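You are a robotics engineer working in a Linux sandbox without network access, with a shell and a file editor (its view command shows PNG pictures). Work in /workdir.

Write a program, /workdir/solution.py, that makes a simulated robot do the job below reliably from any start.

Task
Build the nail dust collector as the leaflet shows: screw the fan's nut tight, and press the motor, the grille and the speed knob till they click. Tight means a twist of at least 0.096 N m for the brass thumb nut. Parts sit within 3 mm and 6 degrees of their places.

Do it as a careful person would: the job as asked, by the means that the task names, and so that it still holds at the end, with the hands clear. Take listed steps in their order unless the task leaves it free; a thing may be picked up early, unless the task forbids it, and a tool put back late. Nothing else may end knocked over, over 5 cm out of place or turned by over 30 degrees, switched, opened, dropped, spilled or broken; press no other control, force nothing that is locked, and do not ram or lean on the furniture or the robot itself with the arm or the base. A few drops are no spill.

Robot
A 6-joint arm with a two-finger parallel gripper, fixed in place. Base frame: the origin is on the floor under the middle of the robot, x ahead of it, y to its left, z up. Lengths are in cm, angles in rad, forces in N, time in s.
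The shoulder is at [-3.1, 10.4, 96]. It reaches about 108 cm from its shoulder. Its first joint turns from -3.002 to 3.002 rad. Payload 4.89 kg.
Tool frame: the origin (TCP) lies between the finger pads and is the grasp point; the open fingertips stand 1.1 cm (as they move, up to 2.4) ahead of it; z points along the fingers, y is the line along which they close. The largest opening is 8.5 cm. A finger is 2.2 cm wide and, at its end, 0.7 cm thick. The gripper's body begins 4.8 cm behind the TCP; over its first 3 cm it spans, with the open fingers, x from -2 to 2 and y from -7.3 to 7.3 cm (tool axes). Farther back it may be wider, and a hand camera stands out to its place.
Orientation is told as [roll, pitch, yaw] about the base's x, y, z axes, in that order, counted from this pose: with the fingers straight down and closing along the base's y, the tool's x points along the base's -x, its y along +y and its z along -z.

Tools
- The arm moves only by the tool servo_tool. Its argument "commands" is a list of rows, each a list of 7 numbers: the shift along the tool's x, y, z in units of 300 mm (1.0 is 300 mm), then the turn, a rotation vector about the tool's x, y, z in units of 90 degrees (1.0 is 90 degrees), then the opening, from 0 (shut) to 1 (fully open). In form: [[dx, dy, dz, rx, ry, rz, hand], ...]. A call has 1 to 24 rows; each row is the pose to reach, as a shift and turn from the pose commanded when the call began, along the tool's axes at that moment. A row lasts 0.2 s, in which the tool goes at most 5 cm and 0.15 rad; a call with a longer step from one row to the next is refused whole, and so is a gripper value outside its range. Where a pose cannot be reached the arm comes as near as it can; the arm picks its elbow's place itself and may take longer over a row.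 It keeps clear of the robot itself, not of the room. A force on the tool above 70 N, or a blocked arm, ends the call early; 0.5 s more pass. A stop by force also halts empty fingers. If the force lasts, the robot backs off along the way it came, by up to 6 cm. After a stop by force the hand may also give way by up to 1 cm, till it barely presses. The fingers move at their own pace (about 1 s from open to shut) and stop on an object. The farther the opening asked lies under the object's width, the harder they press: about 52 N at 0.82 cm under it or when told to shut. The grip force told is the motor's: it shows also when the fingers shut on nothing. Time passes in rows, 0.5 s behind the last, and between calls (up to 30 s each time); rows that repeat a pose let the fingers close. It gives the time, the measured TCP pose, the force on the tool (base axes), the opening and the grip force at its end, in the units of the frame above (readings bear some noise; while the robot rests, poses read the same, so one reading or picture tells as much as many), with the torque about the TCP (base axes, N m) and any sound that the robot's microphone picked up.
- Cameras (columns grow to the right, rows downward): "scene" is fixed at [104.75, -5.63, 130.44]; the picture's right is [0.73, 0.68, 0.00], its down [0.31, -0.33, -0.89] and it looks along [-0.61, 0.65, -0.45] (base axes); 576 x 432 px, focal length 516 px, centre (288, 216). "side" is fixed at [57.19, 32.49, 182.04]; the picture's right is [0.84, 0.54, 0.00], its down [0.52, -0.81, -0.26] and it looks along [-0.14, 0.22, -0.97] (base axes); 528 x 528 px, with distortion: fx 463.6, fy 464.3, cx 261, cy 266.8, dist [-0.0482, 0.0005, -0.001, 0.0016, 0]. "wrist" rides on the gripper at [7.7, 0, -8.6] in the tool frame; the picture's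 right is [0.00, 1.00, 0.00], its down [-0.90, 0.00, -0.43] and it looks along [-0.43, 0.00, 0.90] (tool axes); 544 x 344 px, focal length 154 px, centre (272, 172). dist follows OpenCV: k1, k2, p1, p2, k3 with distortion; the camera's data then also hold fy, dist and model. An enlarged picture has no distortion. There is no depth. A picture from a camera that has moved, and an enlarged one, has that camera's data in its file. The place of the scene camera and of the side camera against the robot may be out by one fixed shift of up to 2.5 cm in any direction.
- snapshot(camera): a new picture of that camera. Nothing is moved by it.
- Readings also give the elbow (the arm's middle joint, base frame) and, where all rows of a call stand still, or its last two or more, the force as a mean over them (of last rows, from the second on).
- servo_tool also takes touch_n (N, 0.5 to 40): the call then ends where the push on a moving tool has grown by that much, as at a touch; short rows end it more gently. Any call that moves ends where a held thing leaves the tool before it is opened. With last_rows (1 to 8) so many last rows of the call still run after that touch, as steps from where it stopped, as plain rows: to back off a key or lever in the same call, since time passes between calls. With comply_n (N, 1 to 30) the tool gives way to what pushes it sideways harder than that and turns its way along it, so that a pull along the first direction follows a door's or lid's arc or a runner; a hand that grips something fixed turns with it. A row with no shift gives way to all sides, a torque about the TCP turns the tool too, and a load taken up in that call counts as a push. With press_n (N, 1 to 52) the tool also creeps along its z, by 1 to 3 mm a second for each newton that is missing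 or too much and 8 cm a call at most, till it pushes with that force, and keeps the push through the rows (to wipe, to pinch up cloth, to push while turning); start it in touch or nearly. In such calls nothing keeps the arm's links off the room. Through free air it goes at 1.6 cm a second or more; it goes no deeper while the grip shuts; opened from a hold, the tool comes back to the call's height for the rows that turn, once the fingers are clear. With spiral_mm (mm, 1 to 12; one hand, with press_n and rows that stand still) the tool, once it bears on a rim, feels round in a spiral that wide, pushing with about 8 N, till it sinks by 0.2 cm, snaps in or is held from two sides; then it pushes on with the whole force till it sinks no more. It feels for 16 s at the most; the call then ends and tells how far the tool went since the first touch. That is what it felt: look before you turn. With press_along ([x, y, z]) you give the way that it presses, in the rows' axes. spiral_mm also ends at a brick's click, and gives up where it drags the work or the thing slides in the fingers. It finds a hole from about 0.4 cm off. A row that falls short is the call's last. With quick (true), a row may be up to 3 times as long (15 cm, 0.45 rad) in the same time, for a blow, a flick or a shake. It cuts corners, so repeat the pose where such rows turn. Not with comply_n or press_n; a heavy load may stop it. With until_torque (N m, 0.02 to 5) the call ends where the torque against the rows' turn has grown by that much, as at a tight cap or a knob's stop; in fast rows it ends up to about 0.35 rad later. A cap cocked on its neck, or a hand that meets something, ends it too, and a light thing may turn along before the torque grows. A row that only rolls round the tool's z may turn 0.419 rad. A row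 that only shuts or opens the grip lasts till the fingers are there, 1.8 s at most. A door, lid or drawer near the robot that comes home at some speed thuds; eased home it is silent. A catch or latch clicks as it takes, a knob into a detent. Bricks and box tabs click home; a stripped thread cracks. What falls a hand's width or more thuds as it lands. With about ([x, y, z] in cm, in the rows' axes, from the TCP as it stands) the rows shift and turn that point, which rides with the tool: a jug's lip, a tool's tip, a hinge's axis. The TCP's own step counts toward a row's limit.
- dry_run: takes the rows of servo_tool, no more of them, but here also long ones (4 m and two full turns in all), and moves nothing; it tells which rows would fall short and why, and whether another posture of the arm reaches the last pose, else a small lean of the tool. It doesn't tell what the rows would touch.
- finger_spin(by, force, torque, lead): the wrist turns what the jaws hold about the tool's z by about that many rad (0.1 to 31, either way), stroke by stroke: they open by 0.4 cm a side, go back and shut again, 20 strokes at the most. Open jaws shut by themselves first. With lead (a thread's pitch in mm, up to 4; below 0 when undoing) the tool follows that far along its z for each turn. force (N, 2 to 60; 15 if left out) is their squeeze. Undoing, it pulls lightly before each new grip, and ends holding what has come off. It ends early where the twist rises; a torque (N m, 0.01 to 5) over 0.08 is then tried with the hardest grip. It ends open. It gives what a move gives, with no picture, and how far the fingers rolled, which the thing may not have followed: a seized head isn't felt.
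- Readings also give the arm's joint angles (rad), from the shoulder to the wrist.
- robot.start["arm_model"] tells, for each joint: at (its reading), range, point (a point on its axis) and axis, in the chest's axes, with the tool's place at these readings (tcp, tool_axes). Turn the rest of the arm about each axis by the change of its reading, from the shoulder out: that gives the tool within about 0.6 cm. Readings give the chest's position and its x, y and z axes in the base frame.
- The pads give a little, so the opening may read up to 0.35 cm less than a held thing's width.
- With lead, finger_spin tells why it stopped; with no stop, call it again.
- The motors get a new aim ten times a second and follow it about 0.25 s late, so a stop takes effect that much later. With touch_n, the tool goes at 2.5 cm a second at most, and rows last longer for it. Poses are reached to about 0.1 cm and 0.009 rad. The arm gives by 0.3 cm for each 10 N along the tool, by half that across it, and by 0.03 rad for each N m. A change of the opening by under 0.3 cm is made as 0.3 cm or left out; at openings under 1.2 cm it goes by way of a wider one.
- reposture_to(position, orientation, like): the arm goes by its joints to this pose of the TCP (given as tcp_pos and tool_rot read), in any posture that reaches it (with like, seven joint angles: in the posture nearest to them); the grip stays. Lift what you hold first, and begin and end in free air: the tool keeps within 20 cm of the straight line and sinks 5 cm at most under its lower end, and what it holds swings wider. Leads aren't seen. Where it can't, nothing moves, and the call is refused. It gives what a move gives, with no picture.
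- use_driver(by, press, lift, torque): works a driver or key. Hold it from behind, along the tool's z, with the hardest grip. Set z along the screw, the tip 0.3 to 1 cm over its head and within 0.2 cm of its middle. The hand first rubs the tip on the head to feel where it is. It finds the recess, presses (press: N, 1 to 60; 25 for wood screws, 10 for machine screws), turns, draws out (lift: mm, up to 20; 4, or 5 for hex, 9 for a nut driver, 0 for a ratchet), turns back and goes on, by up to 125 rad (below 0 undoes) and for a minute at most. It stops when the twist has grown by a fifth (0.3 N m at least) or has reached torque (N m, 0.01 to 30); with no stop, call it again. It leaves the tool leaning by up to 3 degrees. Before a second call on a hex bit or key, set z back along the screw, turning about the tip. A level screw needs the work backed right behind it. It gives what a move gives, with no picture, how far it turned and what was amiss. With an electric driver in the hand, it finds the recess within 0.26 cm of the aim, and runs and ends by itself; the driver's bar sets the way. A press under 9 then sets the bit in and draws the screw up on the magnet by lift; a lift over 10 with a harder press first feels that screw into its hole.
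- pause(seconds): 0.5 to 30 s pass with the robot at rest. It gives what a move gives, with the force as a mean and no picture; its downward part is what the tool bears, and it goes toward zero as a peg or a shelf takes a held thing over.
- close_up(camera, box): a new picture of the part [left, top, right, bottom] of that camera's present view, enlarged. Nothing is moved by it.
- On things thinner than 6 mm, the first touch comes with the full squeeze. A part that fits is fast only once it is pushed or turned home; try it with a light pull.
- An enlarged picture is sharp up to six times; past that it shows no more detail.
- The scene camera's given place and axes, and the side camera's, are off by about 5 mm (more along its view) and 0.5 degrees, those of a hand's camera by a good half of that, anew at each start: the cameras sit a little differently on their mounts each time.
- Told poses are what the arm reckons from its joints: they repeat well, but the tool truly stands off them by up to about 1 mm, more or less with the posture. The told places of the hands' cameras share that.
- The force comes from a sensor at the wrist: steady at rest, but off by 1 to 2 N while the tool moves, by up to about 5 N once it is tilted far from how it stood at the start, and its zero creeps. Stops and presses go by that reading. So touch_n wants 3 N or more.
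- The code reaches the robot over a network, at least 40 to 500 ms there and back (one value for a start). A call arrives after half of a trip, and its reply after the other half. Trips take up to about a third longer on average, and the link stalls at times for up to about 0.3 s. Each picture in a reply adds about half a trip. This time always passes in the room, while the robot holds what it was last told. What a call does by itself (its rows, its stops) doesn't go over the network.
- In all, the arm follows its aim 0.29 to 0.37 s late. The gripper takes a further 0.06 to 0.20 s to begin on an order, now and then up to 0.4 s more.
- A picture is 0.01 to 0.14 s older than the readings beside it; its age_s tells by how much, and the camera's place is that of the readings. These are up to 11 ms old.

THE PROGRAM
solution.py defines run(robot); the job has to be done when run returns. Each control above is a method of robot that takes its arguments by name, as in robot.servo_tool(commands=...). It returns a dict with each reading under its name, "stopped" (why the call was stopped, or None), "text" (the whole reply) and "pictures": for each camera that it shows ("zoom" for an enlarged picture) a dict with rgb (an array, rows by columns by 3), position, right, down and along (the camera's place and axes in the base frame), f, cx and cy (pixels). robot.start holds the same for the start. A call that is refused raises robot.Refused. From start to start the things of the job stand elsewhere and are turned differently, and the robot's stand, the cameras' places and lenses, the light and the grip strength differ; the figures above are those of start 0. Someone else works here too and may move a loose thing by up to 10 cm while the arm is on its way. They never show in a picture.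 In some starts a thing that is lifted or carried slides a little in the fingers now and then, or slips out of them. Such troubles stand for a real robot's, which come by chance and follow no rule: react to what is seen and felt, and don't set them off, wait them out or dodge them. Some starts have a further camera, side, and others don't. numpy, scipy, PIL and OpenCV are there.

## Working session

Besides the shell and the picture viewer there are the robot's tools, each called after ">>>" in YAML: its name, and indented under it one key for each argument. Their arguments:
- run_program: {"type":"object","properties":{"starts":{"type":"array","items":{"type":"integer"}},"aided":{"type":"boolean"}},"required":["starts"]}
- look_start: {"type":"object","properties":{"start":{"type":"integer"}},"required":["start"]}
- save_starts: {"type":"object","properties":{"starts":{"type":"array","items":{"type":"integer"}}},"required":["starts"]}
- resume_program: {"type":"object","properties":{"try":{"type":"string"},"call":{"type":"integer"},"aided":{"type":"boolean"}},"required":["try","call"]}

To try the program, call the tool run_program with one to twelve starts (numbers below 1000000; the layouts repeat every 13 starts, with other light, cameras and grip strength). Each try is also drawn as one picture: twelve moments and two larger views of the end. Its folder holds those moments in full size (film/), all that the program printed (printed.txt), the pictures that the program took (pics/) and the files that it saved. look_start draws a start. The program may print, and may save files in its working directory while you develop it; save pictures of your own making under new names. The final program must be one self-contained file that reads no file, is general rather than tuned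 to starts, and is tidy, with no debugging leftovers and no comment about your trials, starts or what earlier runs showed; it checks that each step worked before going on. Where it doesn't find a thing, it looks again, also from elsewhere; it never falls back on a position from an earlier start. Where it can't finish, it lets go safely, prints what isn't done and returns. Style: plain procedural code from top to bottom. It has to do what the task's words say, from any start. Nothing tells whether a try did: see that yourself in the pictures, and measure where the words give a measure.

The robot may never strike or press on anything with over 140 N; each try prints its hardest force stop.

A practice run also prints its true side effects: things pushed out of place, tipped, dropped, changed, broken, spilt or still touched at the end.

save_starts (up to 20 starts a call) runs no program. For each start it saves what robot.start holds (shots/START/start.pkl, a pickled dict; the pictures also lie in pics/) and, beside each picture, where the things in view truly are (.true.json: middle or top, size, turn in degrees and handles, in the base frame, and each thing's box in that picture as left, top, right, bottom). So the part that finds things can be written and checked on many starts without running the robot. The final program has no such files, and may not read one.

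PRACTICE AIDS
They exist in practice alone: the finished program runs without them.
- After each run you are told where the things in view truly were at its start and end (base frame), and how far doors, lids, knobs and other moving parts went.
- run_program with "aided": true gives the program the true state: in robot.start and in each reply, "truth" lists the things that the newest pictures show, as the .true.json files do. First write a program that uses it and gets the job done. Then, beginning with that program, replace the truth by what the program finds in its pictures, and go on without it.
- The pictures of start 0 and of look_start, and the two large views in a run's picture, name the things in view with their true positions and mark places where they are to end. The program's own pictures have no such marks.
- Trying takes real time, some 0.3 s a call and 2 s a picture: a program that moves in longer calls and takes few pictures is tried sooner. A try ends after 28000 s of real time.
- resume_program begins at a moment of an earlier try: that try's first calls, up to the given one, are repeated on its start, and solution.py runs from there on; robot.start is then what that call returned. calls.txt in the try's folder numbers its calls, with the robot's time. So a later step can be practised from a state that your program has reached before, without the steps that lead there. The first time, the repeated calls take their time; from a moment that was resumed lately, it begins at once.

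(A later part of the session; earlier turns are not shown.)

```bash
cd /workdir && cat src/e_finding.py
```

```text
# ---------------------------------------------------------------- finding the housing

COARSE = [0.8, 0.6, 0.4, 0.3, 0.2]
FINE = [0.3, 0.2, 0.14, 0.1, 0.07, 0.05]


def dark_rings(job, view):
    """Where the well would be for each dark outline that is a level circle on a bright ground."""
    brightness, eye, centres = view["colours"][..., 0], camera_of(job, view)[:3, 3], []
    contrast = cv2.dilate(brightness, np.ones((25, 25), np.uint8)) - brightness
    for limit in (0.12, 0.2, 0.3, 0.42):
        for contour in cv2.findContours((contrast > limit).astype(np.uint8), cv2.RETR_LIST, cv2.CHAIN_APPROX_NONE)[0]:
            hull = cv2.convexHull(contour)[:, 0]
            lines = sight_lines(job, view, hull)
            if len(hull) < 12 or unit(lines)[:, 2].max() > -0.2:
                continue
            flat = lines[:, :2] / -lines[:, 2:]
            middle = np.linalg.lstsq(np.c_[2 * flat, np.ones(len(flat))], (flat ** 2).sum(1), rcond=None)[0][:2]
            radii = length(flat - middle)
            depth = WELL_RADIUS / radii.mean()
            centre = eye + depth * np.array([*middle, -1])
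            if radii.std() < 0.07 * radii.mean() and 40 < centre[2] and length(centre[:2]) < 125:
                if all(length(centre - other) > 2 for other in centres):
                    centres.append(centre)
    return centres


def housing_in(job, view):
    """The pose of the housing in one picture, or None."""
    best, merit = None, 0.65
    level = view["colours"][..., 0]
    for centre in dark_rings(job, view):
        rim = project(job, view, around(centre, WELL_RADIUS + 0.8)).astype(np.float32)
        if np.median(cv2.remap(level, rim[None], None, cv2.INTER_NEAREST)) < np.percentile(level, 99) - 0.25:
            continue
        for yaw in np.arange(24) * np.pi / 12:
            frame, quality = fit(job, [view], HOUSING_FACE, pose(centre, rot(z=yaw)), [3, 3, 3, 0, 0, 0.15],
                                 [1.2, 0.8, 0.5, 0.3])
            if quality > merit:
                best, merit = frame, quality
    return best


def hover(job, point, height, turn=0.0):
    """The tool pose with the fingers straight down, this high over a point or as near as the arm gets."""
    return within_reach(job, pose(point + height * UP, rot(z=bearing_of(job, point) + turn) @ FINGERS_DOWN), 2)


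def wide_photo(job):
    return photo(job, out_of(job["tool"] @ job["mount"], [(-9, -9, 1), (9, 9, 1)]))


def housing_hints(job):
    """Rough poses of the housing, first from the fixed cameras, then from a sweep with the hand camera."""
    for camera in ("scene", "side"):
        if camera in job["robot"].start["pictures"]:
            yield housing_in(job, view_of(job["robot"].snapshot(camera=camera)["pictures"][camera]))
    ahead, level = bearing_of(job, job["tool"][:3, 3]), max(job["tool"][2, 3], 108)
    for turn in (0, 0.4, -0.4, -0.8, 0.8):
        move(job, hover(job, job["arm"]["base"] * (1, 1, 0) + 58 * heading(ahead + turn), level))
        yield housing_in(job, wide_photo(job))


def feel_height(job):
    """Touches the housing's top with the shut fingers, and corrects its height and the camera's by what is felt."""
    job["grip"] = 0
    tool = hover(job, out_of(job["housing"], FLAT_SPOT), tip_reach(0))
    move(job, shifted(tool, 3.5 * UP))
    move(job, shifted(tool, 2 * UP), pace=0.5)
    touched = not move(job, shifted(tool, -2 * UP), pace=0.25, touch_n=4)
    error = job["tool"][2, 3] - tool[2, 3]
    job["housing"], job["mount"] = shifted(job["housing"], error * UP), shifted(job["mount"], -error * UP)
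    move(job, shifted(job["tool"], 4 * UP), pace=1)
    return touched


def find_housing(job):
    """Finds the housing, and measures it and the camera's mount by turning the hand over the well."""
    for hint in housing_hints(job):
        if hint is None:
            continue
        over = hover(job, hint[:3, 3], 17)
        move(job, pose((*over[:2, 3], max(over[2, 3], job["tool"][2, 3])), over[:3, :3]), over)
        frame = housing_in(job, photo(job, around(hint[:3, 3], 17)))
        if frame is None:
            continue
        views = []
        for height, turn, radius in ((13, 0.8, 12), (13, -0.8, 12), (5, -1.5, 7.5), (5, 0, 7.5), (5, 1.5, 7.5)):
            move(job, hover(job, frame[:3, 3], height, turn))
            views.append(photo(job, around(frame[:3, 3], radius)))
        job["housing"] = frame
        job["housing"], quality = fit(job, views, HOUSING, frame, [1, 1, 1, 0, 0, 0.05], COARSE + FINE,
                                      mount_spread=[0.3, 0.3, 0.3, 0.01, 0.01, 0.01])
        if quality > 0.6 and feel_height(job):
            return True
        del job["housing"]
        job["mount"], job["grip"] = CAMERA_MOUNT, FULL_OPENING
    return False


# ---------------------------------------------------------------- finding the parts

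SURVEYS = [[(-21, -11, 17), (0, -12, 17), (21, -11, 17)],
           [(27, -17, 22), (16, 4, 20), (0, 5, 15), (-16, 4, 20), (-27, -17, 22)]]
CELL = 0.25
GRID = np.dstack(np.meshgrid(np.arange(-46, 46, CELL), np.arange(-27.25, LEAFLET_FOOT, CELL)))
GROUND = ((0.04, 0, 0), (0.25, 0.12, 0.06))
COPPER = ((0, 0.3, 0.03), (0.2, 0.1, 0.06))

# Each part's colour against the board's, its spread, and rings (inner and outer radius, weight) that tell
# where the colour is and is not. The large parts come first.
LOOKS = {
    "wheel": ((0.09, -0.95, 0), (0.3, 0.3, 0.2), [(0, 5.2, 1), (5.8, 7, -1)]),
    "filter": ((-0.03, -0.48, -0.34), (0.2, 0.2, 0.12), [(0, 1.7, 1), (5.6, 6.2, 0.5), (2.6, 5, -1)]),
    "grille": ((0.06, 0.12, 0.1), (0.25, 0.15, 0.05), [(0, 6.5, 1), (7, 8, -1)]),
    "pad": ((0.2, -0.08, 0.24), (0.2, 0.15, 0.07), [(0, 7.5, 3), (7.8, 9, -3)]),
    "guard": ((-0.3, -0.3, 0.04), (0.13, 0.13, 0.08), [(0, 1.2, 0.4), (5.4, 6, 1), (6.4, 7.2, -1)]),
    "nut": ((0, 0.55, -0.2), (0.3, 0.2, 0.1), [(0, 1.1, 1), (1.7, 2.6, -1)]),
    "knob": ((-0.27, -0.31, 0.03), (0.11, 0.1, 0.08), [(0, 1.1, 1), (1.7, 2.6, -1)]),
    "motor": ((-0.12, -0.25, 0.03), (0.35, 0.13, 0.08), [(0, 1.7, 1), (2.8, 3.8, -1)]),
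}


def survey_views(job, stations):
    """Pictures of the board and the table round it, with the hand at these places over the housing's frame."""
    views, job["grip"] = [], FULL_OPENING
    for station in stations:
        point = out_of(job["housing"], station)
        turn = wrap(np.arctan2(job["housing"][1, 1], job["housing"][0, 1]) - bearing_of(job, point))
        travel(job, hover(job, point, 0, np.clip(turn, -2.3, 2.3)))
        field = [(station[0] + x, y, -6) for x in (-26, 26) for y in (-30, 14)]
        views.append(photo(job, out_of(job["housing"], field)))
    return views


def ground_level(job, spots):
    """The height of what lies under these spots of the housing's frame."""
    on_board = box_gap(spots, *job["board"][:, :2]) < 0
    level = np.where(box_gap(spots, *HOUSING_BOX[:, :2]) < 0, 0, job["board"][on_board.astype(int), 2])
    level = np.where(box_gap(spots, *RECESS_BOX[:, :2]) < 0, RECESS_BOX[0, 2], level)
    covers = [PARTS[name] for name in job["fitted"] if name in DISCS]
    filled = max([WELL_FLOOR] + [part["seat"][2] + part["rim"] for part in covers])
    return np.where(length(spots) < LEDGE_RADIUS, filled, level)


def colour_map(job, view):
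    """The colours just over the spots of the grid, less the board's own, and which of them the picture shows."""
    spots = GRID.reshape(-1, 2)
    local = np.c_[spots, ground_level(job, spots) + 0.9]
    points, eye = out_of(job["housing"], local), camera_of(job, view)[:3, 3]
    pixels = project(job, view, points)
    seen = ((pixels > 0) & (pixels < np.array(view["rgb"].shape[1::-1]) - 1)).all(1)
    seen &= ~hidden_by_housing(job["housing"], points, eye)
    for frame, shape in view["blockers"]:
        seen &= ~hidden(shape, into(frame, points), into(frame, eye))
    column, row = np.where(seen[:, None], pixels + 0.5, 0).astype(int).T
    found = view["colours"][row, column]
    return found - np.median(found[seen & (np.abs(local[:, 2] - job["board"][1, 2] - 0.9) < 0.1)], 0), seen


def likeness(maps, colour, spread, rings):
    """How much of a colour there is in these rings round each spot of the grid, weighted and summed."""
    total = sum(seen * np.exp(-length((found - colour) / spread) ** 2 / 2) for found, seen in maps)
    share = (total / np.maximum(sum(seen for _, seen in maps), 1)).reshape(GRID.shape[:2])
    radius = length(np.dstack(np.mgrid[-40:41, -40:41]) * CELL)
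    masks = [((inner <= radius) & (radius < outer), weight) for inner, outer, weight in rings]
    kernel = sum(mask * weight / mask.sum() for mask, weight in masks)
    return cv2.filter2D(share, -1, kernel, borderType=cv2.BORDER_CONSTANT).ravel()


def likely_spots(job, maps, name, near=None):
    """The places in the housing's frame where the colours look most like this part, with their merit.
    It is expected on the bare board or table, or else on any ground near a given spot."""
    spots, size = GRID.reshape(-1, 2), PARTS[name]["half"][0]
    merit = likeness(maps, *LOOKS[name])
    if near is None:
        merit *= 0.1 + likeness(maps, *GROUND, [(size + 1, size + 2, 1)])
    else:
        merit *= np.exp(-(length(spots - near) / 16) ** 2)
    if name == "motor":
        merit *= 8 * np.sqrt(np.abs(likeness(maps, *COPPER, [(0, 2, 1)])))
    points = out_of(job["housing"], np.c_[spots, ground_level(job, spots) + 0.9])
    for other, frame in job["places"].items():
        if other != name and other not in job["fitted"]:
            merit[part_gap(other, frame, points) < 0.5] *= 0.3
    best = []
    for _ in range(3):
        best.append((spots[merit.argmax()], merit.max()))
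        merit[length(spots - best[-1][0]) < size + 2] = -1
    return [(spot, value) for spot, value in best if value > 0.4 * max(best[0][1], 0.05) or near is not None]


def attitudes(name):
    """The ways in which a part is apt to stand, lean or lie."""
    def round_about(count, tilt, roll=0.0):
        return [rot(z=2 * np.pi * step / count) @ rot(y=tilt) @ rot(z=roll) for step in range(count)]
    return {"motor": round_about(12, 0)[:3] + round_about(12, np.pi / 2) + round_about(12, 1.7, np.pi / 4),
            "nut": round_about(1, 0) + round_about(6, 0.65) + round_about(8, np.pi / 2)[:4],
            "knob": round_about(1, 0) + round_about(8, np.pi / 2)[:4],
            "pad": round_about(24, 0)[:12]}.get(name, round_about(1, 0))


def refit(job, name, views, frame, shift, turn, reaches=FINE):
    """Fits a part that lies within about this shift and turn of a pose."""
    return fit(job, views, MODELS[name], frame, [shift] * 3 + [turn] * 3, reaches)


def refit_at_rest(job, name, views, frame, shift, turn, reaches=FINE):
    """The same, but a fit in the ground, in the air or on the leaflet is worth nothing."""
    frame, quality = refit(job, name, views, frame, shift, turn, reaches)
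    points = into(job["housing"], np.vstack([middle_of(name, frame), out_of(frame, part_points(name))]))
    heights = points[:, 2] - ground_level(job, points[:, :2])
    return frame, quality * (heights[0] > -0.6 and (heights.min() < 2.7 or name in DISCS) and points[0, 1] < LEAFLET_FOOT)


def levelled(job, name, views, frame, quality):
    """A part that seems to stand nearly level is taken to be level, if that fits about as well."""
    if slant(frame) > 0.16:
        return frame
    middle = pose(middle_of(name, frame))
    level = middle @ pose(axes=rot(*-tilt_to(frame[:3, 2]))) @ inverse(middle) @ frame
    level, level_quality = fit(job, views, MODELS[name], level, [0.2, 0.2, 0.2, 0, 0, 0.05], FINE)
    return level if level_quality > quality - 0.12 else frame


def resting_pose(job, name, spot, axes):
    """The pose of a part that has these axes and touches the ground, with its middle over a spot."""
    place = spot - axes[:2, 2] * PARTS[name]["height"] * 0.4
    outline = part_points(name) @ axes.T
    return job["housing"] @ pose((*place, (ground_level(job, place + outline[:, :2]) - outline[:, 2]).max()), axes)


def middle_of(name, frame):
    return out_of(frame, 0.4 * PARTS[name]["height"] * UP)


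def overturned(name, frame):
    """The pose of a part that takes up the same room with its ends swapped."""
    return frame @ pose(PARTS[name]["height"] * UP, rot(x=np.pi))


def which_way_up(job, name, views, frame, expected):
    """The nut and the knob have the same outline at both ends, and are taken to point as expected.
    But a standing knob tells its underside by its bore."""
    if name == "knob" and not lies_on_side(name, frame):
        upright = frame if frame[2, 2] > 0 else overturned(name, frame)
        bore_on_top = fit(job, views, KNOB_BORE, upright, [0.03] * 3 + [0] * 3, [0.06, 0.05, 0.05])[1] > 0.35
        return overturned(name, upright) if bore_on_top else upright
    swapped = name in ("nut", "knob") and frame[:3, 2] @ expected[:3, 2] < -0.5
    return overturned(name, frame) if swapped else frame


def best_fits(tries, count):
    return sorted(tries, key=lambda result: -result[1])[:count]


def recognise(job, name, views, spot):
    """The pose of a part that lies in a usual way near a spot of the housing's frame, and the fit's quality."""
    tries = [fit(job, views, MODELS[name], resting_pose(job, name, spot, axes), [1, 1, 0.3, 0.1, 0.1, 0.2],
                 [1.2] + COARSE) for axes in attitudes(name)]
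    return best_fits([refit_at_rest(job, name, views, frame, 0.5, 0.15, COARSE[2:] + FINE)
                      for frame, _ in best_fits(tries, 4)], 1)[0]


def recognise_fallen(job, name, views, spot):
    """The same for a part that may have come to rest in any way. Tries many poses and varies the best ones."""
    random, size, tries = np.random.default_rng(0), PARTS[name]["half"][0], []
    tilts = (0, 0, 0.3, 0.6, 0.9, 1.2) if size > 4 else (0, 0.6, 1.3, np.pi / 2, np.pi / 2, 1.9)
    for tilt in tilts * 40:
        axes = rot(z=random.uniform(0, 2 * np.pi)) @ rot(y=tilt) @ rot(z=random.uniform(0, 2 * np.pi))
        guess = resting_pose(job, name, spot + random.normal(0, 0.4 + 0.25 * size, 2), axes)
        tries.append(refit_at_rest(job, name, views, guess, 1, 0.2, [1.2, 0.8, 0.6, 0.4, 0.3]))
    for _ in range(2):
        tries = best_fits(tries, 8)
        for frame, _ in tries * 5:
            guess = frame @ pose(random.normal(0, 0.5, 3), rot(*random.normal(0, 0.15, 3)))
            tries.append(refit_at_rest(job, name, views, guess, 1, 0.2, COARSE))
    return best_fits([refit_at_rest(job, name, views, frame, 0.5, 0.15) for frame, _ in best_fits(tries, 4)], 1)[0]


def survey(job, stations, wanted, near):
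    """Looks over the board and notes where each loose part lies. Yields the possible poses of the wanted part:
    first the usual ones, then those that it may have taken in a fall near a spot of the housing's frame."""
    views = survey_views(job, stations)
    maps, candidates = [colour_map(job, view) for view in views], {}
    for name in LOOKS:
        if name not in job["fitted"]:
            found = [(*recognise(job, name, views, spot), merit) for spot, merit in likely_spots(job, maps, name)]
            found = sorted((item for item in found if item[1] > 0.3), key=lambda item: -item[1] - item[2])
            candidates[name] = [item[0] for item in found]
            if found:
                job["places"][name] = found[0][0]
    yield from candidates[wanted]
    found = [recognise_fallen(job, wanted, views, spot) for spot, _ in likely_spots(job, maps, wanted, near)]
    yield from (frame for frame, _ in best_fits(found, 3))
```

```bash
cd /workdir && cat src/f_planning.py
```

```text
# ---------------------------------------------------------------- choosing grips

SPARE_OPENING = 1.2
SHAFT_GRIP, SHAFT_WIDTH = 3.1, 0.8
UPSIDE_DOWN = 2.3


def hand_points(width):
    """Points on the outside of the hand, in tool axes. The first eighteen are the fingers' ends."""
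    half, tip = width / 2, tip_reach(width)
    back = np.r_[0, 0.65, np.arange(1.5, 12, 0.7)]
    levels = (0, 0.65, 3.5, 4.3, 8.6 + 0.2 * width)
    breadth = np.interp(back, levels, (half + 0.75, half + 1.45, half + 1.45, half + 3.2, 6.3 + width / 10))
    depth = np.interp(back, (3.5, 4.3, 6), (1.1, 1.4, 2))
    tips = [(x, y, tip) for x in (-1.1, 0, 1.1) for y in (-half, half)]
    sides = [(x * d, y * b, tip - h) for h, d, b in zip(back, depth, breadth) for x in (-1, 0, 1) for y in (-1, 1)]
    boxes = [(x, y, z) for x in (-5.5, 7.0, 8.8, 10.5) for y in (-2, 0, 2) for z in (-8.0, -12.4)]
    return np.vstack([tips, sides, boxes, circle(3.9, -9.9)[0][::3], circle(4.2, -16)[0][::3]])


def part_points(name, margin=0.0):
    """Points that enclose a part, in its own frame."""
    half, height = np.add(PARTS[name]["half"], margin), PARTS[name]["height"]
    if len(half) == 1:
        return around(np.zeros(3), half[0], height)
    return np.array([(x * half[0], y * half[1], z) for x in (-1, 1) for y in (-1, 1) for z in (0, height)])


def box_gap(points, low, high):
    beyond = np.maximum(low - points, points - high)
    return length(np.maximum(beyond, 0)) + np.minimum(beyond.max(1), 0)


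def part_gap(name, frame, points):
    """How far points are from the outline of a part. A disc is a low rim with a hub."""
    part, points = PARTS[name], into(frame, points)
    if len(part["half"]) == 2:
        return box_gap(points, -np.array([*part["half"], 0]), np.array([*part["half"], part["height"]]))
    points = np.stack([length(points[:, :2]), points[:, 2]], 1)
    tiers = (part["half"][0], part["rim"]), (part["width"] / 2, part["height"])
    return np.min([box_gap(points, np.array([-radius, 0]), np.array([radius, top])) for radius, top in tiers], 0)


def room_gap(job, points, skip):
    """How far points are from the housing, the other parts and the space behind them, where the leaflet stands."""
    local = into(job["housing"], points)
    well = np.where(local[:, 2] > LEDGE, WELL_RADIUS, LEDGE_RADIUS) - length(local[:, :2])
    gaps = [np.max([box_gap(local, *HOUSING_BOX), well, -box_gap(local, *RECESS_BOX)], 0),
            np.maximum(LEAFLET_FOOT + 0.25 * local[:, 2] - local[:, 1], local[:, 2] - 21)]
    for name, frame in job["places"].items():
        if name != skip and (name not in job["fitted"] or name in ("grille", "knob")):
            gaps.append(part_gap(name, frame, points))
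    return np.min(gaps, 0)


def floor_gap(job, points):
    """How far points are from the board and the table."""
    local = into(job["housing"], points)
    return np.minimum(box_gap(local, *job["board"]), local[:, 2] - job["board"][0, 2])


def effort(job, tool, outline, skip):
    """How awkward a tool pose is: infinite where the arm cannot get there or the hand has no room."""
    stance = posture(job, tool)
    if stance["spare"] < 1.5 or abs(stance["roll"]) > 2.7 or stance["bend"] < 0.55:
        return np.inf
    points = np.vstack([out_of(tool, outline), stance["links"]])
    room, floor = room_gap(job, points, skip), floor_gap(job, points)
    gap = min(room[:-3].min(), floor[18:-3].min(), room[-3:].min() - 7.5, floor[-3:].min() - 7.5)
    if gap < 0.25 or floor[:18].min() < 0.12:
        return np.inf
    return 0.1 * stance["roll"] ** 2 + 1 / gap + 1 / stance["spare"] + (1 - stance["bend"])


def grip_pose(point, width, beyond, yaw, lean, roll=0.0):
    """A hand whose fingertips reach a little beyond a point. A positive lean lowers the camera."""
    axes = rot(z=yaw) @ rot(x=roll) @ rot(y=-lean) @ FINGERS_DOWN
    return pose(point + (beyond - tip_reach(width)) * axes[:, 2], axes)


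def fitting_grips(name, frame):
    """Grips over a part's top with which it can be fitted, as (awkwardness, tool pose, width).
    The pad is taken near an end, where the fingers have room beside the grille."""
    part, grips = PARTS[name], []
    yaws = (0, np.pi) if name == "pad" else np.arange(24) * np.pi / 12
    most = {"motor": 0, "nut": 0, "wheel": 1, "pad": 2}.get(name, 6)
    offsets = {"nut": [(0, 0), (0, 0.15), (0, 0.3)], "pad": [(-5.1, 0), (5.1, 0)]}.get(name, [(0, 0)])
    for lean in sorted(0.12 * np.arange(-most, most + 1), key=abs):
        sine = abs(np.sin(lean))
        for aside, higher in offsets:
            point = np.array([aside, 0, part["tips"] + higher + 1.1 * sine + 0.8 * sine * np.cos(lean)])
            grips += [(5 * (sine + higher), frame @ grip_pose(point, part["width"], 0.8 * sine, yaw, lean),
                       part["width"]) for yaw in yaws]
    return grips


def lies_on_side(name, frame):
    return PARTS[name]["half"][0] < 4 and 0.9 < slant(frame) <= UPSIDE_DOWN


def lying_frame(frame):
    """A frame whose x runs along the axis of a lying part, and whose y is level."""
    return pose(frame[:3, 3], rot(z=np.arctan2(frame[1, 2], frame[0, 2])) @ rot(y=slant(frame) - np.pi / 2))


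def upending_grips(name, frame):
    """Grips of a part that lies on its side, leaning toward its top so that it can be stood up.
    The fingertips' corners stay clear of the ground both before and after."""
    part, frame, grips = PARTS[name], lying_frame(frame), []
    before, after = (0.45, part["tips"]) if name == "motor" else (0.2, 0.2)
    for yaw, way in ((np.pi, 1), (0, -1)):
        for lean in (0.5, 0.58, 0.66, 0.9, 1.0):
            point = np.array([after + 1.1 * np.cos(lean), 0, before - part["half"][0] + 1.1 * np.sin(lean)])
            grips.append((2 * (lean > 0.7), frame @ grip_pose(point, part["width"], 0, yaw, way * lean), part["width"]))
    return grips


def shifting_grips(name, frame):
    """Any grips that are good enough to take a part out of a tight spot. The motor may be taken by its shaft."""
    part, yaws = PARTS[name], (0, np.pi) if name == "pad" else np.arange(12) * np.pi / 6
    if lies_on_side(name, frame):
        frame, shaft = lying_frame(frame), (SHAFT_GRIP, 0, 0)
        holds = [(4 * abs(np.sin(2 * yaw)) + abs(np.sin(yaw)), (0.46 * part["height"], 0, 0), yaw,
                  part["width"] * abs(np.cos(yaw)) + part["height"] * abs(np.sin(yaw))) for yaw in yaws]
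        yaws = (0, np.pi)
    else:
        holds, shaft = [(0, (0, 0, part["tips"] + 0.6), yaw, part["width"]) for yaw in yaws], (0, 0, SHAFT_GRIP)
    if name == "motor":
        holds += [(4, shaft, yaw, SHAFT_WIDTH) for yaw in yaws]
    leans, rolls = ((0,), (0,)) if name in DISCS else (0.3 * np.arange(-2, 3), 0.16 * np.arange(-3, 4))
    bites = [(0.6, aside, 0) for aside in (0, 0.4, -0.4)] + [(0.25, 0, 0)]
    bites += [(0.2, aside, 0.6) for aside in (0, 0.7, -0.7)]
    return [(cost + 1.5 * abs(lean) + 2 * abs(roll) + 3 * (0.6 - beyond) + abs(aside) + 3 * narrower,
             frame @ grip_pose(point + aside * heading(yaw), width, beyond, yaw, lean, roll), width - narrower)
            for cost, point, yaw, width in holds for lean in leans for roll in rolls for beyond, aside, narrower in bites]


def seats(job, name):
    """The poses that a part may have when it is fitted."""
    part = PARTS[name]
    return [job["housing"] @ pose(part["seat"], rot(z=2 * np.pi * way / part["ways"])) for way in range(part["ways"])]


def rests(job, name, axes):
    """Poses on free spots of the board, with these axes turned about the vertical in all ways."""
    (left, front, _), (right, back, top) = job["board"]
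    outline = part_points(name) @ axes.T
    middle = outline.mean(0) * (1, 1, 0)
    reach = min(length((outline - middle)[:, :2]).max(), 6.5)
    spots = out_of(job["housing"], [(x, y, top - outline[:, 2].min())
                                    for x in np.arange(left + reach + 1, right - reach - 1, 2)
                                    for y in np.arange(front + reach + 1, back - reach - 1, 2)])
    flat = into(job["housing"], spots)[:, :2]
    room = np.minimum(room_gap(job, spots, name), box_gap(flat, *HOUSING_BOX[:, :2])) - reach
    inland = -box_gap(flat, *job["board"][:, :2])
    merit = np.minimum(room, 7) + 0.7 * np.minimum(inland, 7) - 0.5 * np.maximum(length(spots[:, :2]) - 80, 0)
    chosen = []
    for index in np.argsort(-merit):
        if room[index] > 1.5 and len(chosen) < 10 and all(length(spots[index] - spot) > 3.5 for spot in chosen):
            chosen.append(spots[index])
    return [pose(spot, rot(z=yaw)) @ pose(-middle, axes) for spot in chosen for yaw in np.arange(12) * np.pi / 6]


def best_goal(job, name, held, width, goals):
    """Among the poses that a held part may be put in, the one that suits the arm best, and its awkwardness."""
    outline, back = hand_points(width + 0.9), inverse(held)
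    costs = [effort(job, goal @ back, outline, name) for goal in goals]
    return (goals[np.argmin(costs)], min(costs)) if goals else (None, np.inf)


def best_grip(job, name, frame, grips, goals):
    """The grip with which a part is best taken to one of the goals, as (tool pose, width), or None.
    After grips that have missed, the choice is varied."""
    outlines = {width: hand_points(width + SPARE_OPENING) for width in {grip[2] for grip in grips}}
    costs = [cost + 3 * abs(tool[2, 1]) + effort(job, tool, outlines[width], name) for cost, tool, width in grips]
    costs += np.random.default_rng(job["misses"]).uniform(0, min(job["misses"], 3), len(costs))
    best, least = None, np.inf
    for index in np.argsort(costs)[:120]:
        if costs[index] + 1.0 >= least:
            break
        _, tool, width = grips[index]
        total = costs[index] + best_goal(job, name, inverse(tool) @ frame, width, goals)[1]
        if total < least:
            best, least = (tool, width), total
    return best


def least_effort(job, name, grips):
    outline = hand_points(PARTS[name]["width"] + SPARE_OPENING)
    return min(effort(job, tool, outline, name) for _, tool, _ in grips)


def handy_rests(job, name, axes, next_grips):
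    """The free poses with these axes in which the arm takes the part most easily with its next grip."""
    free = rests(job, name, axes)
    costs = [least_effort(job, name, next_grips(name, rest)[1:2]) for rest in free]
    return [rest for rest, cost in zip(free, costs) if cost < max(1, min(costs) + 0.3)]


def next_steps(job, name):
    """The steps that bring a loose part nearer to its seat, the most direct first, as (grips, goals, to the seat).
    A part that is upside down is laid on its side, one on its side is stood up, and one that stands is fitted.
    Where the hand has no room for that, the part is first taken to a free spot."""
    frame = job["places"][name]
    if slant(frame) > UPSIDE_DOWN:
        upright = overturned(name, frame)
        if slant(upright) < 0.15:
            sides = [pose(upright[:3, 3], rot(z=yaw) @ rot(y=0.01)) for yaw in np.arange(24) * np.pi / 12]
            side = min(sides, key=lambda side: least_effort(job, name, upending_grips(name, side)))
            axes = lying_frame(side)[:3, :3].T @ frame[:3, :3]
            yield upending_grips(name, side), handy_rests(job, name, axes, upending_grips), False
        yield shifting_grips(name, upright), rests(job, name, rot(x=np.pi)), False
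    elif lies_on_side(name, frame):
        yield upending_grips(name, frame), rests(job, name, np.eye(3)), False
        axes = lying_frame(frame)[:3, :3].T @ frame[:3, :3]
        yield shifting_grips(name, frame), handy_rests(job, name, axes, upending_grips), False
    else:
        yield fitting_grips(name, frame), seats(job, name), True
        free = handy_rests(job, name, np.eye(3), fitting_grips) if name == "pad" else rests(job, name, np.eye(3))
        yield shifting_grips(name, frame), free, False


def plan(job, name):
    """The first of these steps for which there is a grip, as (grip, goals, to the seat). The grip may be None."""
    for grips, goals, to_seat in next_steps(job, name):
        grip = best_grip(job, name, job["places"][name], grips, goals)
        if grip is not None:
            return grip, goals, to_seat
    return None, [], False
```

```bash
cd /workdir && cat src/g_handling.py src/h_job.py
```

```text
# ---------------------------------------------------------------- looking closely, picking and placing

CARRY_HEIGHT = 3.3


def safe_height(job, tool, load):
    """The least height at which a tool pose clears all that may be under the hand, its load and the wrist.
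    A load is kept low over the board, and is only raised near the housing and the leaflet."""
    outline = hand_points(job["width"]) if load is None else np.vstack([hand_points(job["width"]), load])
    points = into(job["housing"], np.vstack([out_of(tool, outline), posture(job, tool)["links"]]))
    radii = np.r_[np.zeros(len(outline)), [6] * 3]
    high = (box_gap(points[:, :2], *HOUSING_BOX[:, :2]) < 4 + radii) | (points[:, 1] > 14) | (load is None)
    lack = np.where(high, 0, BOARD_BOX[1, 2]) + CARRY_HEIGHT + radii - points[:, 2]
    return tool[2, 3] + max(0, lack.max())


def travel(job, goal, load=None):
    """Goes to a tool pose in one arch over everything on the way. Load: points of a held part, in tool axes."""
    steps = [job["tool"]] + path(job, [goal], 3.0)
    heights = [safe_height(job, step, load) for step in steps]
    heights = np.minimum(np.maximum.accumulate(heights), np.maximum.accumulate(heights[::-1])[::-1])
    stops = [within_reach(job, shifted(step, (height - step[2, 3]) * UP), 0.5) for step, height in zip(steps, heights)]
    if load is None:
        return move(job, *stops, goal)
    return move(job, *stops) and move(job, goal, pace=0.5, touch_n=12)


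def look_from_two_sides(job, centre, radius, height):
    """Two pictures of a place, from sides where the housing hides it least."""
    top, options = max(centre[2] + 10.5, job["housing"][2, 3] + CARRY_HEIGHT + 1.5), []
    for higher in range(0, 40, 4):
        for turn in np.arange(-8, 9) * 0.3 if len(options) < 3 else ():
            tool = hover(job, np.array([*centre[:2], top]), higher, turn)
            eye = (tool @ job["mount"])[:3, 3]
            hidden_share = hidden_by_housing(job["housing"], around(centre, min(radius, 2), 1), eye).mean()
            if effort(job, tool, hand_points(FULL_OPENING), None) < np.inf:
                options.append((4 * hidden_share + 0.05 * abs(turn), eye, tool))
    pairs = [(first[0] + second[0] - min(length(first[1] - second[1]), 10) / 10, first[2], second[2])
             for index, first in enumerate(options) for second in options[:index]]
    tools = min(pairs, key=lambda pair: pair[0])[1:]
    job["grip"], views = FULL_OPENING, []
    for tool in sorted(tools, key=lambda tool: length(rotvec(tool[:3, :3] @ job["tool"][:3, :3].T))):
        travel(job, tool)
        views.append(photo(job, around(centre, radius, height)))
    return views


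def look_closely(job, name, guess):
    """Measures a part that is thought to have about this pose, and notes it. Tells whether it is there."""
    part = PARTS[name]
    for _ in range(3):
        outline = out_of(guess, part_points(name))
        foot = np.array([*middle_of(name, guess)[:2], outline[:, 2].min()])
        views = look_from_two_sides(job, foot, max(part["half"][0], part["height"] / 2) + 2, np.ptp(outline[:, 2]))
        spot = into(job["housing"], foot)[:2]
        tries = [refit_at_rest(job, name, views, guess, 0.3, 0.1, COARSE[2:] + FINE), recognise(job, name, views, spot)]
        if best_fits(tries, 1)[0][1] < 0.65:
            tries.append(recognise_fallen(job, name, views, spot))
        found, quality = best_fits(tries, 1)[0]
        well_in_view = length(middle_of(name, found) - middle_of(name, guess)) < 1.8
        if quality < (0.5 if well_in_view else 0.4):
            break
        guess = which_way_up(job, name, views, levelled(job, name, views, found, quality), guess)
        if well_in_view:
            job["places"][name], job["views"] = guess, views
            return True
    return False


def comb(job, name, spot):
    """The poses of a part that best fit two pictures of the ground round a spot, whatever the colours are."""
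    views = look_from_two_sides(job, out_of(job["housing"], (*spot, ground_level(job, spot[None])[0])), 7, 2)
    rings = ((0, 1), (4, 4)) if PARTS[name]["half"][0] > 4 else ((0, 1), (2, 6), (3.8, 10))
    found = [recognise_fallen(job, name, views, spot + radius * heading(2 * np.pi * step / count)[:2])
             for radius, count in rings for step in range(count)]
    return [frame for frame, quality in best_fits(found, 2) if quality > 0.35]


def search(job, name, near):
    """Yields the poses that a lost part may have, looking from more and more places."""
    yield from survey(job, SURVEYS[0], name, near)
    if length(near) < 12:
        yield from comb(job, name, np.zeros(2))
    yield from survey(job, SURVEYS[1], name, near)
    yield from comb(job, name, near)


def locate(job, name):
    """Measures a part where it was last seen, or else searches for it."""
    last_seen = job["places"].pop(name, None)
    if last_seen is not None and look_closely(job, name, last_seen):
        return True
    near = into(job["housing"], (job["tool"] if last_seen is None else last_seen)[:3, 3])[:2]
    return any(look_closely(job, name, guess) for guess in search(job, name, near))


def check_housing(job):
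    """Measures the housing again, in case it has been moved on the board."""
    before = job["housing"]
    views = look_from_two_sides(job, before[:3, 3], 16, 0)
    for view in views:
        view["blockers"] += [(frame, MODELS[name]) for name, frame in job["places"].items()]
    for shifts, turns in (((0,), (0,)), (np.arange(-10, 11, 2), (-0.3, 0, 0.3))):
        guesses = [before @ pose((x, y, 0), rot(z=turn)) for x in shifts for y in shifts for turn in turns]
        tries = [fit(job, views, HOUSING_FACE, guess, [1, 1, 0, 0, 0, 0.1], [1.2] + COARSE) for guess in guesses]
        frame, quality = fit(job, views, HOUSING_FACE, best_fits(tries, 1)[0][0], [0.3, 0.3, 0, 0, 0, 0.02], FINE)
        if quality > 0.4:
            break
    if quality > 0.4 and length(out_of(frame, HOUSING_BOX) - out_of(before, HOUSING_BOX)).max() > 0.17:
        job["housing"], job["board"] = frame, job["board"] + into(frame, before[:3, 3])
        for name in job["fitted"]:
            job["places"][name] = frame @ inverse(before) @ job["places"][name]


def pick(job, name, tool, width):
    """Takes a part with this grip and lifts it a little. Gives its pose in the hand, or None."""
    frame = job["places"][name]
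    job["grip"] = width + SPARE_OPENING
    above = out_of(frame, part_points(name))[:, 2].max() + 1.5 - out_of(tool, hand_points(job["grip"]))[:, 2].min()
    way_in = UP - tool[2, 1] * tool[:3, 1]
    start = shifted(tool, above * way_in / way_in[2])
    travel(job, start)
    view = photo(job, out_of(frame, part_points(name, 0.8)))
    seen, _ = refit(job, name, job["views"] + [view], frame, 0.1, 0.02)
    if refit(job, name, [view], seen, 0.05, 0.01, FINE[-3:])[1] < 0.3:
        return None
    tool, frame = (shifted(item, seen[:3, 3] - frame[:3, 3]) for item in (tool, frame))
    if not move(job, tool, pace=0.45, touch_n=6) and job["tool"][2, 3] < tool[2, 3] + 0.3:
        tool = shifted(job["tool"], 0.25 * UP)
        move(job, tool)
    if length(job["tool"][:3, 3] - tool[:3, 3]) < 0.3:
        held = inverse(job["tool"]) @ frame
        held[1, 3] -= (held[:3, 3] + held[:3, 2] * PARTS[name]["height"] / 2)[1]
        set_grip(job, width - 0.6 if name == "pad" else 0)
        if max(0.4, min(width, PARTS[name]["width"], PARTS[name]["height"]) - 0.5) < job["width"] < width + 1.0:
            job["held width"] = job["width"]
            move(job, shifted(job["tool"], 2 * UP), pace=0.7)
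            return held
        set_grip(job, width + SPARE_OPENING)
    move(job, start, pace=1)
    return None


def holding(job):
    return job["held width"] is not None and abs(job["width"] - job["held width"]) < 0.45


def pose_in_hand(job, name, held):
    """Measures how a part sits in the fingers, in case it has shifted."""
    view = photo(job, out_of(job["tool"] @ held, part_points(name, 1.0)))
    frame, quality = refit(job, name, [view], view["tool"] @ held, 0.25, 0.05, [0.5, 0.4] + FINE)
    return inverse(view["tool"]) @ frame if quality > 0.3 else held


def let_go(job):
    """Opens the fingers a little, if they hold something, and draws them off upward."""
    if holding(job):
        set_grip(job, job["held width"] + 0.9)
    job["held width"] = None
    move(job, shifted(job["tool"], 3 * UP), pace=1)


def press(job, force, **options):
    """Pushes down with this force. It aims a little toward the robot, since the arm gives outward under load."""
    way = unit(-UP - 0.14 * heading(bearing_of(job, job["tool"][:3, 3]))) if not options else -UP
    along = [float(value) for value in way @ job["tool"][:3, :3]]
    return send(job, [job["tool"]] * 5, press_n=force, press_along=along, **options)


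def press_till_click(job):
    before = job["catches"]
    for force in (20, 36, 52, 52):
        press(job, force)
        if job["catches"] > before:
            break
    press(job, 1)


def lower_onto(job, name, held, goals, entry):
    """Takes a held part to the best of the goals and lowers it there from this height until it touches.
    Gives its pose in the hand. It stops where it is if the part slips out."""
    goal = best_goal(job, name, held, job["width"], goals)[0]
    above = shifted(goal @ inverse(held), (entry + 0.8) * UP)
    if holding(job) and not travel(job, above, out_of(held, part_points(name))) and holding(job):
        move(job, shifted(job["tool"], UP), pace=0.5)
    if not holding(job):
        return held
    held = pose_in_hand(job, name, held)
    if PARTS[name]["ways"] > 4:
        turn = rotvec(goal[:3, :3] @ (job["tool"] @ held)[:3, :3].T)
        goal = pose(goal[:3, 3], rot(z=-turn[2]) @ goal[:3, :3])
    tool = goal @ inverse(held)
    if move(job, shifted(tool, (entry + 0.35) * UP), pace=0.5, touch_n=12):
        move(job, shifted(tool, -0.5 * UP), pace=0.25, touch_n=4)
    return held




# ---------------------------------------------------------------- the job

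SNAP_FITS = ("motor", "grille", "knob")
THREAD_TIP, THREAD_PITCH_MM, NUT_TORQUE = -1.34, 1.25, 0.2
TRIES = 16


def off_seat(job, name, frame):
    """How far a part is from its seat, sideways and in height."""
    off = into(job["housing"], middle_of(name, frame)) - middle_of(name, pose(PARTS[name]["seat"]))
    return length(off[:2]), off[2]


def on_seat(job, name, frame, above=0.2):
    sideways, height = off_seat(job, name, frame)
    return sideways < 0.25 and -0.3 < height < above and slant(frame) < 0.16


def tighten(job):
    """Runs the nut down the thread, until a fresh grip meets the full twist at once. Tells whether it did."""
    part = PARTS["nut"]
    centre = out_of(job["housing"], part["seat"])
    centre[2] = job["places"]["nut"][2, 3]
    for _ in range(7):
        tool = grip_pose(centre + 0.3 * UP, part["width"], 0, bearing_of(job, centre), 0)
        job["grip"] = part["width"] + 1.0
        if length(job["tool"][:3, 3] - tool[:3, 3]) > 1:
            travel(job, shifted(tool, 2 * UP))
        move(job, shifted(tool, 0.4 * UP), tool, pace=0.4, touch_n=6)
        reply = record(job, job["robot"].finger_spin(by=12.5, lead=THREAD_PITCH_MM, torque=NUT_TORQUE))
        turned, twisted = reply["fingers rolled"], "twist" in reply["text"]
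        centre[2] -= turned / (2 * np.pi) * THREAD_PITCH_MM / 10
        if turned < 1.5:
            break
    move(job, shifted(job["tool"], 3 * UP), pace=1)
    job["places"]["nut"] = pose(centre)
    return twisted and turned < 1.5


def press_from_above(job, name):
    """Presses a part that sits on its seat home with the shut fingers."""
    top = out_of(job["places"][name], PARTS[name]["height"] * UP)
    job["grip"] = 0
    tools = [grip_pose(top, 0, 0, yaw, lean) for yaw in np.arange(12) * np.pi / 6 for lean in (0, 0.15, -0.15)]
    tool = min(tools, key=lambda tool: effort(job, tool, hand_points(0), name) + 5 * slant(tool @ pose(axes=FINGERS_DOWN)))
    travel(job, shifted(tool, UP))
    move(job, shifted(tool, -0.5 * UP), pace=0.25, touch_n=4)
    press_till_click(job)
    move(job, shifted(job["tool"], 3 * UP), pace=1)


def catches_undone(job, names):
    """How many of the catches of these parts do not hold."""
    return sum(name in SNAP_FITS for name in names) - job["catches"]


def seat_held_part(job, name, held, goals):
    """Lowers a held part into its seat, feeling for the way in where it is blocked, and presses it home.
    Gives its pose in the hand, and whether it has to be put aside."""
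    for _ in range(3):
        held = lower_onto(job, name, held, goals, PARTS[name]["entry"])
        for options in ({}, {"spiral_mm": 3}):
            if holding(job):
                press(job, 7, **options)
            if not holding(job):
                return held, False
            if off_seat(job, name, job["tool"] @ held)[1] < 0.35:
                if catches_undone(job, job["fitted"] + [name]) > 0:
                    press_till_click(job)
                return held, False
    return held, True


def start_held_nut(job, name, held, goals):
    """Sets the held nut on the tip of the thread and gives it its first turn under a light push.
    A nut that slides over the thread is upside down. Gives its pose in the hand, and whether to put it aside."""
    held = lower_onto(job, name, held, goals, PARTS[name]["entry"])
    nut = job["tool"] @ held
    above_tip = into(job["housing"], nut[:3, 3])[2] - THREAD_TIP
    if not holding(job) or above_tip > 0.3:
        return held, holding(job)
    if above_tip < -0.45:
        return overturned(name, held), True
    axis, turns = pose(nut[:3, 3]), np.arange(0.13, min(2.6 - posture(job, job["tool"])["roll"], 3.0), 0.13)
    send(job, [axis @ pose(axes=rot(z=-turn)) @ inverse(axis) @ job["tool"] for turn in turns], press_n=3)
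    return held, False


def handle(job, name):
    """Takes a loose part one step on: into its seat, or to a better place on the board.
    If it slips out, it is expected right below. If it cannot be gripped, it is looked for anew."""
    grip, goals, to_seat = plan(job, name)
    if grip is None:
        del job["places"][name]
        return
    held, aside = pick(job, name, *grip), False
    job["misses"] = job["misses"] + 1 if held is None else 0
    if held is None:
        return
    if to_seat:
        held, aside = (start_held_nut if name == "nut" else seat_held_part)(job, name, held, goals)
    if aside:
        goals = rests(job, name, rot(x=np.pi * (slant(job["tool"] @ held) > UPSIDE_DOWN)))
    if aside or not to_seat:
        held = lower_onto(job, name, held, goals, 1.0)
    frame = job["tool"] @ held
    below = resting_pose(job, name, into(job["housing"], middle_of(name, frame))[:2], frame[:3, :3])
    job["places"][name] = frame if holding(job) else below
    let_go(job)
    if aside:
        check_housing(job)


def install(job, name):
    """Fits one part and checks that it sits right. Tells whether it does."""
    tight = False
    for _ in range(TRIES):
        if not locate(job, name):
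            return False
        frame = job["places"][name]
        if off_seat(job, name, frame)[0] < 1.5 and not on_seat(job, name, frame, 1.1):
            check_housing(job)
        if name == "nut" and on_seat(job, name, frame, 1.1):
            if tight:
                return on_seat(job, name, frame, 0.3)
            tight = tighten(job)
        elif catches_undone(job, job["fitted"] + [name]) > 0 and name in SNAP_FITS and on_seat(job, name, frame, 0.45):
            press_from_above(job, name)
        elif on_seat(job, name, frame):
            return True
        else:
            handle(job, name)
    return False


def mend_catches(job):
    """Presses home again what was heard to pop out of its catch. Tells whether all catches hold."""
    for name in ("knob", "grille", "motor"):
        uncovered = name in job["fitted"] and (name != "motor" or "guard" not in job["fitted"])
        if uncovered and catches_undone(job, job["fitted"]) > 0:
            press_from_above(job, name)
    return catches_undone(job, job["fitted"]) <= 0


def build(job):
    if find_housing(job):
        for name in PARTS:
            if not install(job, name):
                return
            job["fitted"].append(name)
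            if not mend_catches(job):
                return


def withdraw(job):
    """Sets down whatever the hand still holds, and takes the hand clear of the work."""
    if holding(job):
        move(job, shifted(job["tool"], -15 * UP), pace=0.4, touch_n=5)
        let_go(job)
    move(job, within_reach(job, shifted(job["tool"], 12 * UP)))


def run(robot):
    job = {"robot": robot, "arm": arm_lengths(robot.start["arm_model"], robot.start["chest position"]),
           "mount": CAMERA_MOUNT, "board": BOARD_BOX, "grip": FULL_OPENING, "held width": None,
           "catches": 0, "misses": 0, "places": {}, "fitted": []}
    record(job, robot.start)
    for step in (build, withdraw):
        try:
            step(job)
        except robot.Refused as refusal:
            print("The robot refused a call:", refusal)
    left = [part["label"] for name, part in PARTS.items() if name not in job["fitted"]]
    if catches_undone(job, job["fitted"]) > 0:
        left.append("a catch that has come undone")
    print("Not done: " + ", ".join(left) + "." if left else "The dust collector is built.")
```

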